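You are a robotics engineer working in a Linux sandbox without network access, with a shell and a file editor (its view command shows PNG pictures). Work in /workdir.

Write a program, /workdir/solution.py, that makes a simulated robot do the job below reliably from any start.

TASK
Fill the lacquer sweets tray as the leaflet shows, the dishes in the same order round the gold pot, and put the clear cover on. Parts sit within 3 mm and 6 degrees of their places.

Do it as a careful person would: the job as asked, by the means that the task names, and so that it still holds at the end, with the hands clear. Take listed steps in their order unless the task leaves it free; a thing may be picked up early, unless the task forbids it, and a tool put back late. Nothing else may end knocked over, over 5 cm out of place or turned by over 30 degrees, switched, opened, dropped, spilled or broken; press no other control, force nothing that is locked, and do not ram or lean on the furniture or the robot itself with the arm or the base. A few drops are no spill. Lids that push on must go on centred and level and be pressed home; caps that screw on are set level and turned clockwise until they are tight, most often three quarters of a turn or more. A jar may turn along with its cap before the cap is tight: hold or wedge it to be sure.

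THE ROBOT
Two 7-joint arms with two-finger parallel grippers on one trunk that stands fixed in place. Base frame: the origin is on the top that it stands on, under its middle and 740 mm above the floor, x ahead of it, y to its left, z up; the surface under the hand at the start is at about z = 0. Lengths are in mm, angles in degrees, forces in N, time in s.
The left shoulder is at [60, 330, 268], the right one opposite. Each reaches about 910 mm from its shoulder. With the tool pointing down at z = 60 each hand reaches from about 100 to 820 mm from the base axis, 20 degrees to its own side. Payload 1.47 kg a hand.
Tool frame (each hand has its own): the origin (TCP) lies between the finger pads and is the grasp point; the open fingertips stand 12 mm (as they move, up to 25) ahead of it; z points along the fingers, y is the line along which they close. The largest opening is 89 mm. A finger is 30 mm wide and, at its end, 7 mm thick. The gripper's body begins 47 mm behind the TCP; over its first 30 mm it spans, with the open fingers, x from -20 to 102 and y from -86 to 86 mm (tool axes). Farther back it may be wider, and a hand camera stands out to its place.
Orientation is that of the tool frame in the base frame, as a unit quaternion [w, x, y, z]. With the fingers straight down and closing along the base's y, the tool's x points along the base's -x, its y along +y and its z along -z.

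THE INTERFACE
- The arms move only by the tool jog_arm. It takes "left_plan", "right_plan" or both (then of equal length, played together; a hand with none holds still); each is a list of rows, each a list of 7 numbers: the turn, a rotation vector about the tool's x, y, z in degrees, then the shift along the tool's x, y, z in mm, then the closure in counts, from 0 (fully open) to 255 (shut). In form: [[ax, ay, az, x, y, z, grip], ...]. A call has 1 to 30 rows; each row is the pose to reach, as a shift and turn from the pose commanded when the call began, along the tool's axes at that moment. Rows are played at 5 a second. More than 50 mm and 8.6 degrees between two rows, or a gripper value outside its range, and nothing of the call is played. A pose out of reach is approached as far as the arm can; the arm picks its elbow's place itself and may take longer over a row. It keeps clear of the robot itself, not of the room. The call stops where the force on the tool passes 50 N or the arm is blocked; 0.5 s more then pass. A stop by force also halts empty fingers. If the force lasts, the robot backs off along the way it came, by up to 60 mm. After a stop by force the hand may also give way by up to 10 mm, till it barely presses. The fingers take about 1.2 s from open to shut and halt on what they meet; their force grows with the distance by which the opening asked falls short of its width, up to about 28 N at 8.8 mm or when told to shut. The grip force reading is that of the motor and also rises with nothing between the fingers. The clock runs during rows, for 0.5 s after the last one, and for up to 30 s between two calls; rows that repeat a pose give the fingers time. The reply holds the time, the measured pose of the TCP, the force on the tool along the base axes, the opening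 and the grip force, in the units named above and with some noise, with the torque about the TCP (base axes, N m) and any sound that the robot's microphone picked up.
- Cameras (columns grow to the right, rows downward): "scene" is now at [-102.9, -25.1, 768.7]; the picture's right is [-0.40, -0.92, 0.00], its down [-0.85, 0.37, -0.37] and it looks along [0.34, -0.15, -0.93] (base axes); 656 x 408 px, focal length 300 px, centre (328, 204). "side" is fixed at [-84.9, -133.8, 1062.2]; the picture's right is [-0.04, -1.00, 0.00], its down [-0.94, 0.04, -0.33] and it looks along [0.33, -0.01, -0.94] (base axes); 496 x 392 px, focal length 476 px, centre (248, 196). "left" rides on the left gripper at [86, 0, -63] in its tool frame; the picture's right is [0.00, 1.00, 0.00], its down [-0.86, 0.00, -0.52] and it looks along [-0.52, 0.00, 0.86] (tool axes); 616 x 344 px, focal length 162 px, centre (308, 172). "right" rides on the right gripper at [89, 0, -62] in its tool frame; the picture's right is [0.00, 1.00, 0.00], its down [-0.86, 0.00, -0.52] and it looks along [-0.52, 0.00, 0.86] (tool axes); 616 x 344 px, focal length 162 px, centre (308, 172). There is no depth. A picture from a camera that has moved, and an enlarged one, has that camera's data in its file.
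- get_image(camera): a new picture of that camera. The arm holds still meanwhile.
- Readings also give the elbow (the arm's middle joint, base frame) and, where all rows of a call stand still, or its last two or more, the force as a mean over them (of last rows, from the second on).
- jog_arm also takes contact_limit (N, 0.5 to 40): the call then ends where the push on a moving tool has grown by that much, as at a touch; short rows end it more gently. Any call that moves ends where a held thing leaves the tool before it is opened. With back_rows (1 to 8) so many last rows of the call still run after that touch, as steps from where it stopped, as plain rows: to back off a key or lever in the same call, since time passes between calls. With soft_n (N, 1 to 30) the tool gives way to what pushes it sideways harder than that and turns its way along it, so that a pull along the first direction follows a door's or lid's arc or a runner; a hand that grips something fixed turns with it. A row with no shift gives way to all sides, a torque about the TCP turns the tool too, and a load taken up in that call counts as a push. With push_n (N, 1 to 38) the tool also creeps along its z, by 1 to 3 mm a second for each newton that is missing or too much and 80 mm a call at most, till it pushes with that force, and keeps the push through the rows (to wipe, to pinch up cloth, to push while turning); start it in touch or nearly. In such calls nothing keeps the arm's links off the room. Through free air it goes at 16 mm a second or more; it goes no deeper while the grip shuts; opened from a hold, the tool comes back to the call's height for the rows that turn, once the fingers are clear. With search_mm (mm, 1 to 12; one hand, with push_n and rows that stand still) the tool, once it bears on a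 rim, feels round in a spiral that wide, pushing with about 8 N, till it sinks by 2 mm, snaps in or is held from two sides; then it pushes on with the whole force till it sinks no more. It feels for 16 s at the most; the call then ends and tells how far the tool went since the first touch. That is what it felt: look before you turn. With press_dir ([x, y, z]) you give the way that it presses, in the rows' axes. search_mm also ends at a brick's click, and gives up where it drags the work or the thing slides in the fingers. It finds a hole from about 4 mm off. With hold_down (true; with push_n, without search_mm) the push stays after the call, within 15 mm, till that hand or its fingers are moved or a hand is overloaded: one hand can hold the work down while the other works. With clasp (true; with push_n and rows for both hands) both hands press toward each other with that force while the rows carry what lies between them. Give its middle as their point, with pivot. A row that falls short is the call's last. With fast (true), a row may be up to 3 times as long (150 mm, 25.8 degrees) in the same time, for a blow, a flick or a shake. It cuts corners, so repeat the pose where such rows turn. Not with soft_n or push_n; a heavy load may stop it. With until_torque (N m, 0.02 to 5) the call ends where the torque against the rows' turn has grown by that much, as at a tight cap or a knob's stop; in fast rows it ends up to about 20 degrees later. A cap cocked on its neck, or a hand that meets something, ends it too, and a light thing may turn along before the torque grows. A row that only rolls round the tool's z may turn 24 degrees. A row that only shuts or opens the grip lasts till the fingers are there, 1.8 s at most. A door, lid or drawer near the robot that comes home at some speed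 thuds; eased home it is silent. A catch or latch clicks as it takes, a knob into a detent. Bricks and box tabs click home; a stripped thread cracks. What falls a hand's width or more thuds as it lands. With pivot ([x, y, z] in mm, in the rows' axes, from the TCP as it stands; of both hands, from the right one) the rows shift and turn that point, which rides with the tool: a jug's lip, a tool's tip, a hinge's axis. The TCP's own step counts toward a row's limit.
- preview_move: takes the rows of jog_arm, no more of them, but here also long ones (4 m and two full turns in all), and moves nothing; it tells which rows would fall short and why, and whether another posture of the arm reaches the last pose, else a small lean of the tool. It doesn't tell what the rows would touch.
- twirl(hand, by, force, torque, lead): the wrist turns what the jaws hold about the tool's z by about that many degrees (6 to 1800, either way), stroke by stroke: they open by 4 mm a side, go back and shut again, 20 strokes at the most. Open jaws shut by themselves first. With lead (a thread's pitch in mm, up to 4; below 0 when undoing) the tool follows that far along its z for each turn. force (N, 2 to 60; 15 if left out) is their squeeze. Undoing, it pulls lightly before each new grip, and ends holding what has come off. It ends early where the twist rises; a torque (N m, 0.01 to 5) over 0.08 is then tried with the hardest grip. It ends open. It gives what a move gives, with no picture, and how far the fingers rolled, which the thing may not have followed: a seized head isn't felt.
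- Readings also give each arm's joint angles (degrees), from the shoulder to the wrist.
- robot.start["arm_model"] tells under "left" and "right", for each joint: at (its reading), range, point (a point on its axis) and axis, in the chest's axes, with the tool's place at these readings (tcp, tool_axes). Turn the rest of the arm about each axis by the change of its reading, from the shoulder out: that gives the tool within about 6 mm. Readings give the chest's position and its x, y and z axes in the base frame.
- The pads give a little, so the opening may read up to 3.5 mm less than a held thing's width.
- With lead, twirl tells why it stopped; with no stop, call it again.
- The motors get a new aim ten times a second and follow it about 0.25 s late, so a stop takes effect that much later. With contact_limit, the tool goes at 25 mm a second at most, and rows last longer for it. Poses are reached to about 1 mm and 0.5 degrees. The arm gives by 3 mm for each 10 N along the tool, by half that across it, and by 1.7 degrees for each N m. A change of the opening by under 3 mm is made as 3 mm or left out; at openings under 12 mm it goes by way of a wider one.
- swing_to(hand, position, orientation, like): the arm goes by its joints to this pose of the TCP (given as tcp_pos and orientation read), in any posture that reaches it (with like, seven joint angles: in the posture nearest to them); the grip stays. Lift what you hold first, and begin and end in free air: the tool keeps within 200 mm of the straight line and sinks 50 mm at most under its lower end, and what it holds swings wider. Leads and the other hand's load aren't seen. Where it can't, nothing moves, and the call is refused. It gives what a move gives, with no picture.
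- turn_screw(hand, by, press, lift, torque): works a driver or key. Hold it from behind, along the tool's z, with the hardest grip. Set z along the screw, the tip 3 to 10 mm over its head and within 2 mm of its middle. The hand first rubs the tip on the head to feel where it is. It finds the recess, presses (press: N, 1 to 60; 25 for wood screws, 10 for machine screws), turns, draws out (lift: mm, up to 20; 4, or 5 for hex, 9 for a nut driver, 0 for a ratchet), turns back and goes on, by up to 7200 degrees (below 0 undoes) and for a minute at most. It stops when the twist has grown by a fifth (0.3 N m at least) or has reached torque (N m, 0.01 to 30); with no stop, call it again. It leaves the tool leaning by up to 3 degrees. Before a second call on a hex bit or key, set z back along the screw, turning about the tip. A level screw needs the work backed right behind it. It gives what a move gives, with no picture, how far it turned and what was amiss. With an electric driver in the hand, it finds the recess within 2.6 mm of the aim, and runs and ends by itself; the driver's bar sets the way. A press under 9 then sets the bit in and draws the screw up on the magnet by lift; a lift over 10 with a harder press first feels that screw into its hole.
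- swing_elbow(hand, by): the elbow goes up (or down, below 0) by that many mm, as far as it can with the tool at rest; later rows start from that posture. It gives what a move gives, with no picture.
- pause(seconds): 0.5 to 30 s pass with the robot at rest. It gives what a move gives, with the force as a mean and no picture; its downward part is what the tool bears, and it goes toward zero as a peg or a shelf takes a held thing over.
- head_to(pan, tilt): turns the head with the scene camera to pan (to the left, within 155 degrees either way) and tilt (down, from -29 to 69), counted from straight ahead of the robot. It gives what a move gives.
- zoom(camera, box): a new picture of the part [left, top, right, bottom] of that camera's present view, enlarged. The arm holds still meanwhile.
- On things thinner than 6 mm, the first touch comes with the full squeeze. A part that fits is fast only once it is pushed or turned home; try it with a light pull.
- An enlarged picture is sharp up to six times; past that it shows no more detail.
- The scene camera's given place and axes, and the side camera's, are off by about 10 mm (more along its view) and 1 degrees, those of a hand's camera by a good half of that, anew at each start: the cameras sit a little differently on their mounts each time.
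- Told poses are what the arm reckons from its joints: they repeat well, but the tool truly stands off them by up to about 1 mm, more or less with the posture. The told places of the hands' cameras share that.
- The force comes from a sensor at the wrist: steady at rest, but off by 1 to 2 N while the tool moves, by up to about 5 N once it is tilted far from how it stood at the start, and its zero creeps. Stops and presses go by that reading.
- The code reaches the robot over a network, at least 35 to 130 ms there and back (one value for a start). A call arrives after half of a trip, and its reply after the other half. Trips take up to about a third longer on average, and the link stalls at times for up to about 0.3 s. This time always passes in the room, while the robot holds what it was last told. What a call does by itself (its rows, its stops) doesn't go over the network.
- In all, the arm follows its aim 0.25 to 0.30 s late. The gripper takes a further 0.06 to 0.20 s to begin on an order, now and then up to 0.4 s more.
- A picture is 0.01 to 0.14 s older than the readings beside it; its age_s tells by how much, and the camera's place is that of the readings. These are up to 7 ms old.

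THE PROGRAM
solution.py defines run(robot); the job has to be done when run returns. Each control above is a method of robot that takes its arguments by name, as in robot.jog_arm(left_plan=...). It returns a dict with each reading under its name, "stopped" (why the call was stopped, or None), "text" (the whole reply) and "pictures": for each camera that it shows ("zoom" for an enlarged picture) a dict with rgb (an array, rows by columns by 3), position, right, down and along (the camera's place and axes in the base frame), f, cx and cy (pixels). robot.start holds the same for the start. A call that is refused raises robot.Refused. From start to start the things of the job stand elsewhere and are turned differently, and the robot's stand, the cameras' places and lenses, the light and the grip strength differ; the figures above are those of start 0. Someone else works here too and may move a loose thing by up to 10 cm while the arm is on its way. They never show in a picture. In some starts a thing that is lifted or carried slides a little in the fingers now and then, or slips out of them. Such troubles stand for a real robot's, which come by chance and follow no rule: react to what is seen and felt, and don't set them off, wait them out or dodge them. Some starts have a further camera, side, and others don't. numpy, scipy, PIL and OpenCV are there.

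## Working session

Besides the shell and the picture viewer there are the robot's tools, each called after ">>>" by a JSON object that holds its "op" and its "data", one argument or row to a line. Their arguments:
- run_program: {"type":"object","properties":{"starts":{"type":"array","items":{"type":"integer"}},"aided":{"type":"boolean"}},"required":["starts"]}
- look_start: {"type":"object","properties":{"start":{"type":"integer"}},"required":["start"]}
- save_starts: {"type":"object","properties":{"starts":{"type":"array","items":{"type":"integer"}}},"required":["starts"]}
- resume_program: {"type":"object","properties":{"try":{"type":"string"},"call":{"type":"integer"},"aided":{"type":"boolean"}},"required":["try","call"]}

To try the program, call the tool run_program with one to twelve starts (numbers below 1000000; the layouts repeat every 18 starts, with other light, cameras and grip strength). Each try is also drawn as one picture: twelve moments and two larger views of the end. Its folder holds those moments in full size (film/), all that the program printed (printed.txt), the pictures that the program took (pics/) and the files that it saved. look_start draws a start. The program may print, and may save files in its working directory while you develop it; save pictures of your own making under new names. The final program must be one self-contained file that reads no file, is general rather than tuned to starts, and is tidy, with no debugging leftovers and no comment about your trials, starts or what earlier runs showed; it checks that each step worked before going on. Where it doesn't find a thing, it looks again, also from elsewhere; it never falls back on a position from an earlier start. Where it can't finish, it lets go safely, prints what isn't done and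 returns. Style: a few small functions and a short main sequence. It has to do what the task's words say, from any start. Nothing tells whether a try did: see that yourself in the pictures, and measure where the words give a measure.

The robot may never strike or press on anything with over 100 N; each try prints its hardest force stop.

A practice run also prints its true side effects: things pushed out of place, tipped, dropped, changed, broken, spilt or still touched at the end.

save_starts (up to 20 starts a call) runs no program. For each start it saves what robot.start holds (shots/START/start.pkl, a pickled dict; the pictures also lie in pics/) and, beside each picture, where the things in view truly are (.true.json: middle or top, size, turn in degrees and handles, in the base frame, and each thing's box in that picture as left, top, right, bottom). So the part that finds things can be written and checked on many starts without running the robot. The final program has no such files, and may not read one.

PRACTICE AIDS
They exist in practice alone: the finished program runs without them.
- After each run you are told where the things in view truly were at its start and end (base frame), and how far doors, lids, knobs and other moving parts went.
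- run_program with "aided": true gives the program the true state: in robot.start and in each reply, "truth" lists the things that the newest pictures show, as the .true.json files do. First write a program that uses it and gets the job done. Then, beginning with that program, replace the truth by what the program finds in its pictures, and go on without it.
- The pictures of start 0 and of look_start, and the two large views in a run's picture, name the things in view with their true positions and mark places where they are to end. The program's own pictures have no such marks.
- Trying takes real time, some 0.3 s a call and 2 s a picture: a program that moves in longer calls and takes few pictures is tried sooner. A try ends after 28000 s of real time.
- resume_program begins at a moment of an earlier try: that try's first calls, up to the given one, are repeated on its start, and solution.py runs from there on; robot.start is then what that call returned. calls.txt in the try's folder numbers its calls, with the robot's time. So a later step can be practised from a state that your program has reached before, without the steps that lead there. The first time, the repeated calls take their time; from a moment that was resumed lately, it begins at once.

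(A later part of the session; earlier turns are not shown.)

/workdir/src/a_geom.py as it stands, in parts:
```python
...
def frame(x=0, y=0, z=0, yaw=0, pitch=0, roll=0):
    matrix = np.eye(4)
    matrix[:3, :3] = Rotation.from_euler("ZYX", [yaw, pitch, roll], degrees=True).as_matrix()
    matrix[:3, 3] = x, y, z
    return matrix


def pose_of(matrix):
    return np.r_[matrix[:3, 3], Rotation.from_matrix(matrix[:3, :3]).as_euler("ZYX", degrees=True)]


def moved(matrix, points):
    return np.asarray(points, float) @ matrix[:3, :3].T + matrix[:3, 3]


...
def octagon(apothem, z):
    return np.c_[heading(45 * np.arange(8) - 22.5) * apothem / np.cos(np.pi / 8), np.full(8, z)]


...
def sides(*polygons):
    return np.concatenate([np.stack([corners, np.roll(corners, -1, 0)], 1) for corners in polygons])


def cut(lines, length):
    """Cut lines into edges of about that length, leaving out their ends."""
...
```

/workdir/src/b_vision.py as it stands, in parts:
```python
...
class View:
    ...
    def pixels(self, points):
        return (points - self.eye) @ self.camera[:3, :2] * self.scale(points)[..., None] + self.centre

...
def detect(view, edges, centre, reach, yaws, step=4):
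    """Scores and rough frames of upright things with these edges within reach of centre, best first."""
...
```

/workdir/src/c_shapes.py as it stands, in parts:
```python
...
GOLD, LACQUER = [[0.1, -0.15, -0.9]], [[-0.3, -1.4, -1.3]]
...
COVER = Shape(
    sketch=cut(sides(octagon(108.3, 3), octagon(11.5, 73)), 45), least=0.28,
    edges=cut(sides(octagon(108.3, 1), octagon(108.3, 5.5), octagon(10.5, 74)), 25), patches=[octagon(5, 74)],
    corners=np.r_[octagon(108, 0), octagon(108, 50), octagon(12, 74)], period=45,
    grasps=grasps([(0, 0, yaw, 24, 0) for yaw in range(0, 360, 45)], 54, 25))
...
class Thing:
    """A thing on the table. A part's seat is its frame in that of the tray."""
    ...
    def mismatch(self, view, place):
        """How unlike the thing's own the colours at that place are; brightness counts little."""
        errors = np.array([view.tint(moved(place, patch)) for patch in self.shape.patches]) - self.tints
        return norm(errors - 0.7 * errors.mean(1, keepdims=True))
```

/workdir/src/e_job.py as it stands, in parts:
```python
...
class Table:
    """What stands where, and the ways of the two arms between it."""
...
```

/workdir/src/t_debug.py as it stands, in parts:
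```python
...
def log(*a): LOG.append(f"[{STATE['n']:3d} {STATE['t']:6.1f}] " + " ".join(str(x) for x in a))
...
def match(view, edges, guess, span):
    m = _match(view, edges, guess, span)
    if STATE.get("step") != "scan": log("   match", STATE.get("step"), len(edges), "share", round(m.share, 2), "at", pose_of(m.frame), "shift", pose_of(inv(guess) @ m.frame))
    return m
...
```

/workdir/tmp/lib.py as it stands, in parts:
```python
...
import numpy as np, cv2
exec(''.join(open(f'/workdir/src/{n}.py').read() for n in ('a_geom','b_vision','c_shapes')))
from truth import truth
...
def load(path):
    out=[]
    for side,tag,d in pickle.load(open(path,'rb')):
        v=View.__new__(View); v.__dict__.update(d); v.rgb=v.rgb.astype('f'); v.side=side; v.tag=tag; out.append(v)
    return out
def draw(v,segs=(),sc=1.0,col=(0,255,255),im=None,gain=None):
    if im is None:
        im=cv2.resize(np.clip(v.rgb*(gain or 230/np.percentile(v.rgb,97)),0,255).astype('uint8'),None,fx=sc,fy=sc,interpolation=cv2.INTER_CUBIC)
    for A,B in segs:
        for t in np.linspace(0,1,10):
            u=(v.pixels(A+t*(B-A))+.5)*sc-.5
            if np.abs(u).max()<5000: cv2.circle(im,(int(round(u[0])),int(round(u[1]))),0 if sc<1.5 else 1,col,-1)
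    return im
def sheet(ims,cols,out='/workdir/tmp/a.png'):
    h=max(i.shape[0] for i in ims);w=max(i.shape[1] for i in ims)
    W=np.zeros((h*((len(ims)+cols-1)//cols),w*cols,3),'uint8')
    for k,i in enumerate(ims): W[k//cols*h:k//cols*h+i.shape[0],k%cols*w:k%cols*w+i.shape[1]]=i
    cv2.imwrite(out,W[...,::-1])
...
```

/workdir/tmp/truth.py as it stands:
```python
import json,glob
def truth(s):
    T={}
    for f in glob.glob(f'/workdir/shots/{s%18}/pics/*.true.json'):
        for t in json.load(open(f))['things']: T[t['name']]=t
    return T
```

View /workdir/runs/011_start0/film.png

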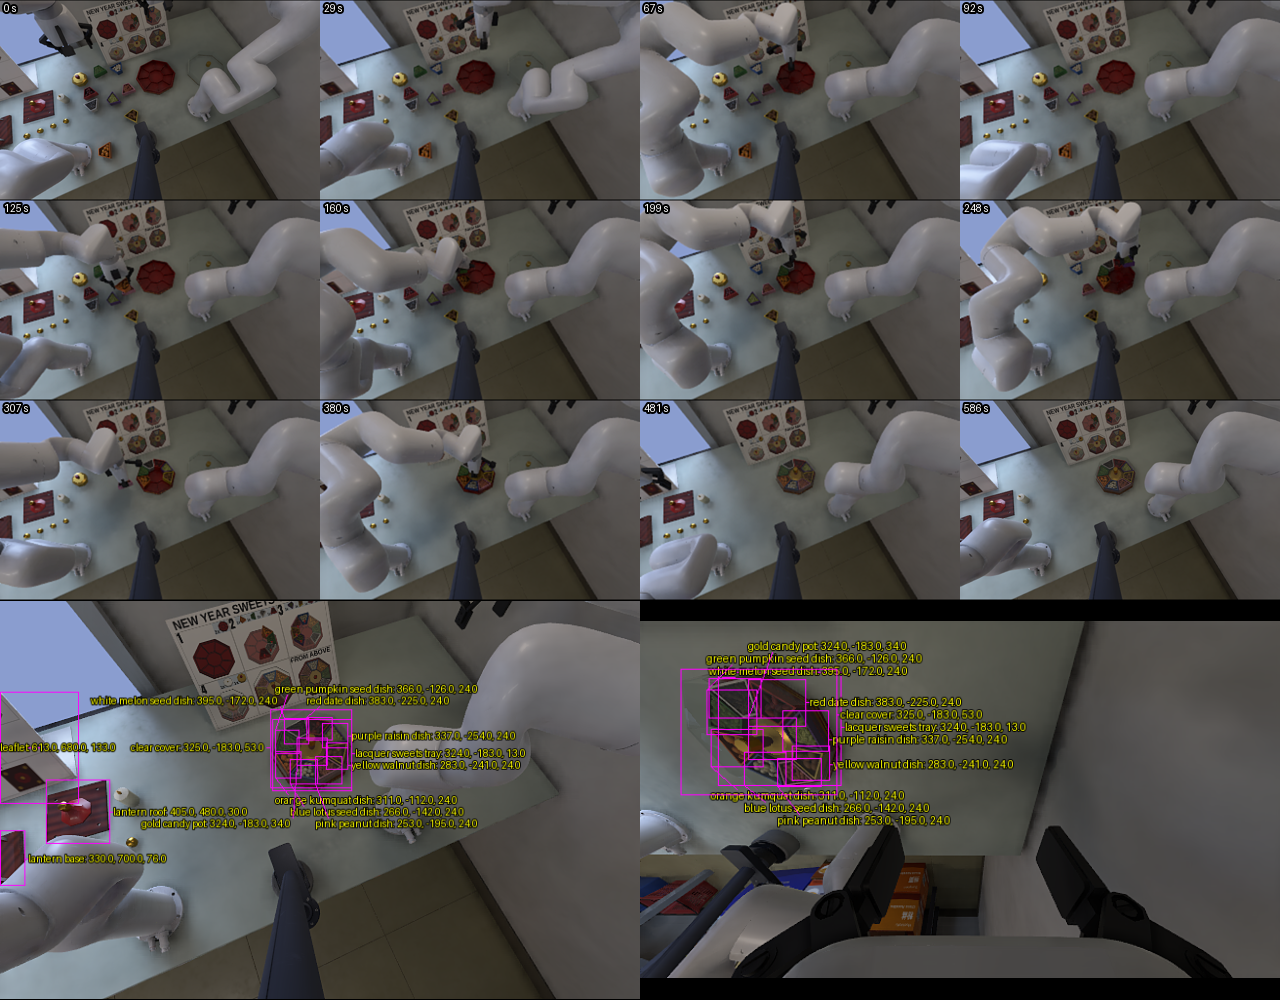

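```bash
cd /workdir/tmp; sed -i "s/for n in ('a_geom','b_vision','c_shapes')/for n in ('a_geom','b_vision','c_shapes','d_arm','e_job')/" lib.py; python3 -c "
from lib import *
L=load('../runs/011_start0/log.pkl')
print([(k,v.tag) for k,v in enumerate(L)][50:66])
K=[k for k,v in enumerate(L) if v.tag=='check_seat'][-1]
sheet([draw(L[k],sc=1.5) for k in (19,21,K-8,K-6,K-1,K)],2)"
```

```text
[(50, 'line_up'), (51, 'check_seat'), (52, 'approach'), (53, 'pick'), (54, 'line_up'), (55, 'line_up'), (56, 'line_up'), (57, 'check_seat'), (58, 'approach'), (59, 'pick'), (60, 'line_up'), (61, 'line_up'), (62, 'check_seat'), (63, 'approach'), (64, 'pick'), (65, 'line_up')]
```

View /workdir/tmp/a.png

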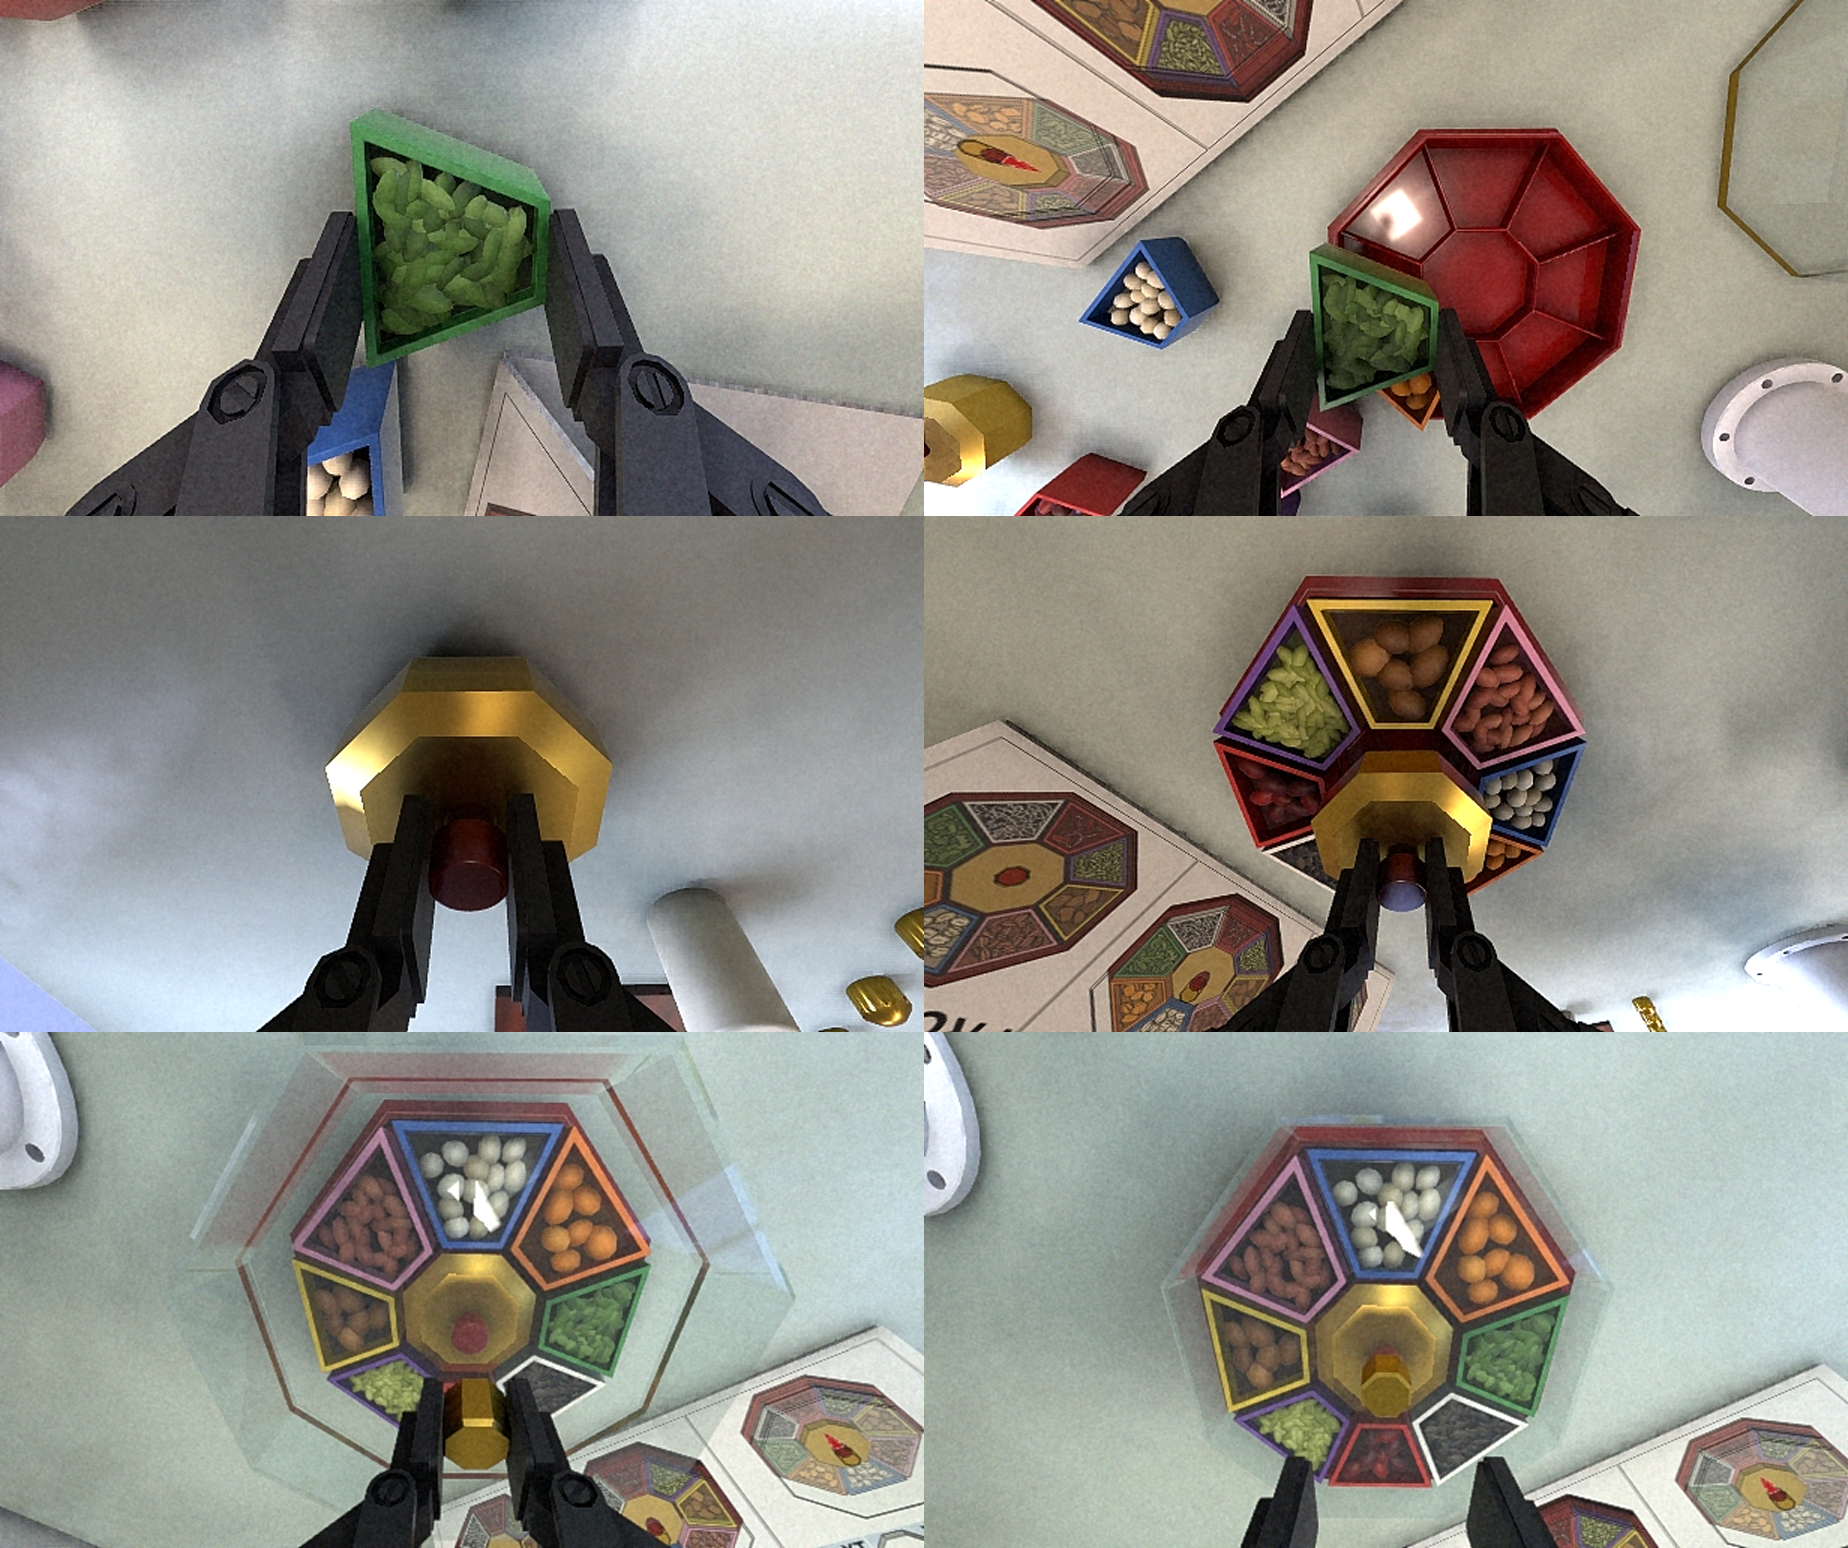

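```bash
cd /workdir/tmp; awk '/TROUBLE in check_seat/,0' ../runs/011_start0/log.txt | grep "found\|match" | head -8 | cut -c1-160; cat > t8.py <<'E'
from lib import *
L=load('../runs/011_start0/log.pkl')
K=[k for k,v in enumerate(L) if v.tag=='check_seat'][-1]
v=L[K]; g=v.tray@frame(z=16)
KN=cut(np.r_[sides(octagon(10.5,74),octagon(12,72)),np.stack([octagon(12,51),octagon(12,71)],1)],12)
for E in (KN,KN[:16]):
  for d in ((0,0),(3,2),(-3,2),(12,0),(0,12),(-20,0)):
    m=match(v,E,g@frame(*d),(4,4,0,3,0,0)); print(d,pose_of(inv(g)@m.frame),m.share)
ims=[draw(v,moved(g,KN),sc=6)[1150:1650,1550:2150],draw(v,sc=6)[1150:1650,1550:2150]]
v=L[63]; g=match(v,COVER.edges,v.parts[-1][1],(9,9,0,8,0,0)).frame; c=(v.pixels(moved(g,[0,0,62]))*6).astype(int); ims+=[draw(v,s,sc=6)[c[1]-250:c[1]+250,c[0]-300:c[0]+300] for s in (moved(g,KN),[])]
v=L[64];  c=(v.pixels(moved(g,[0,0,62]))*5).astype(int); ims+=[draw(v,s,sc=5)[c[1]-250:c[1]+250,c[0]-300:c[0]+300] for s in (moved(g,KN),[])]
sheet(ims,2)
T=Table.__new__(Table)
for v in L[K+1:K+6]:
    c=(v.hand[:2,3]-90*v.hand[:2,0]); th=Thing('c',COVER,GOLD)
    print([(round(s,2),pose_of(f)[:2],round(th.mismatch(v,f),2)) for s,f in detect(v,COVER.sketch,c,270,range(0,45,9))[:4]])
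E
python3 t8.py
```

```text
[240  428.6]    found []
[244  435.5]    found []
[247  442.5]    found []
[251  454.9]    found []
[254  460.7]    found []
[257  465.7]    found []
[260  473.9]    found []
[263  481.1]    found [('cover', array([277. , 514.6,   0.2]))]
(0, 0) [ 0.21 -0.3   0.    0.79  0.   -0.  ] 0.78125
(3, 2) [ 0.2  -0.3   0.    0.77 -0.   -0.  ] 0.78125
(-3, 2) [ 0.22 -0.29  0.    0.45 -0.   -0.  ] 0.84375
(12, 0) [13.01  3.25 -0.    0.77 -0.   -0.  ] 0.375
(0, 12) [ 1.5   8.08  0.   -3.24  0.    0.  ] 0.25
(-20, 0) [-24.33   0.56   0.    -0.81   0.     0.  ] 0.5625
(0, 0) [ 0.24 -0.29  0.   -3.63  0.   -0.  ] 0.9375
(3, 2) [ 0.22 -0.2   0.   -4.14  0.   -0.  ] 1.0
(-3, 2) [ 0.2  -0.18  0.   -5.34  0.   -0.  ] 1.0
(12, 0) [11.03 -1.95 -0.   -2.17 -0.    0.  ] 0.5
(0, 12) [ 1.27 10.21  0.    3.6  -0.   -0.  ] 0.4375
(-20, 0) [-24.02  -1.57   0.     2.7    0.     0.  ] 0.4375
[(0.22, array([ 276.9, -220.8]), 0.54), (0.2, array([ 400.9, -280.8]), 0.64), (0.19, array([ 336.9, -224.8]), 0.32), (0.15, array([ 192.9, -232.8]), 0.81)]
[(0.14, array([ 256.79, -898.82]), 0.78), (0.13, array([ 500.79, -886.82]), 0.78), (0.12, array([  32.79, -690.82]), 0.77), (0.12, array([ 316.79, -890.82]), 0.78)]
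[(0.17, array([ 388.3 , -247.82]), 0.73), (0.15, array([ 556.3 , -243.82]), 0.58), (0.14, array([ 308.3 , -255.82]), 0.59), (0.14, array([ 600.3 , -255.82]), 0.62)]
[(0.66, array([ 320.4 , -185.88]), 0.25), (0.22, array([ 380.4 , -173.88]), 0.73), (0.2, array([ 284.4 , -149.88]), 0.63), (0.19, array([ 352.4 , -133.88]), 0.74)]
[(0.23, array([280.  , 316.72]), 0.22), (0.19, array([280.  , 372.72]), 0.05), (0.19, array([356.  , -75.28]), 0.64), (0.16, array([372.  , 296.72]), 0.67)]
```

View /workdir/tmp/a.png

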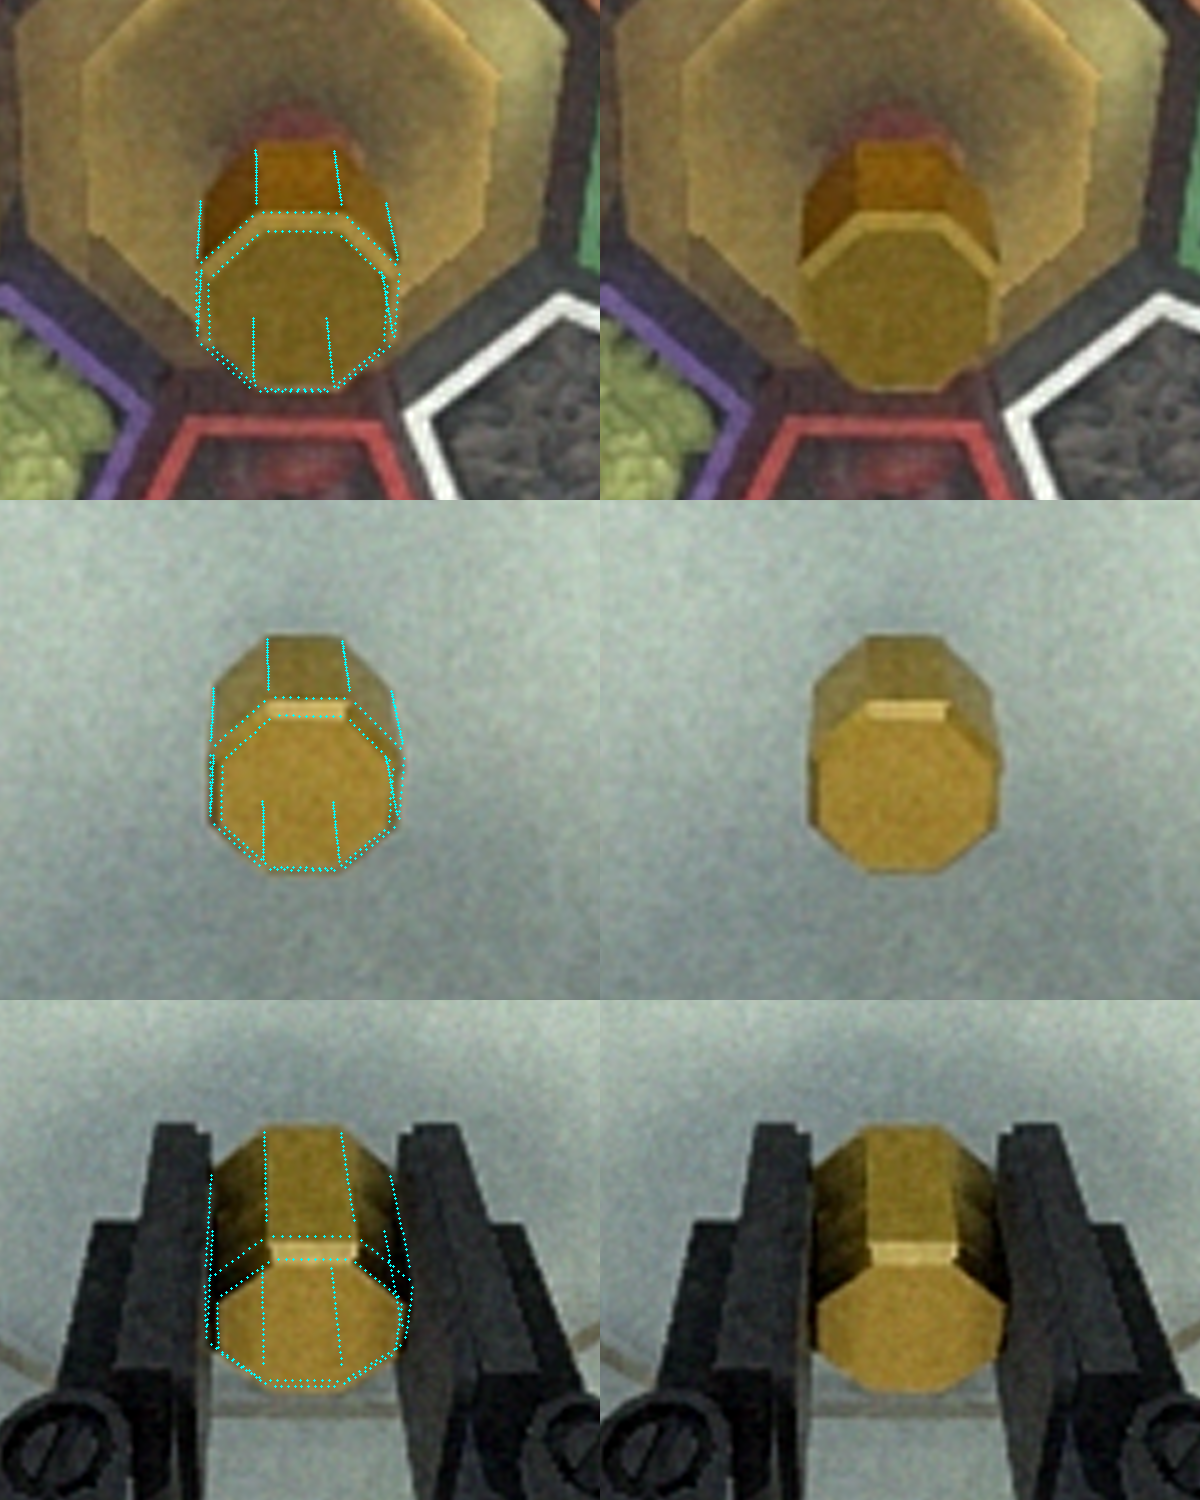

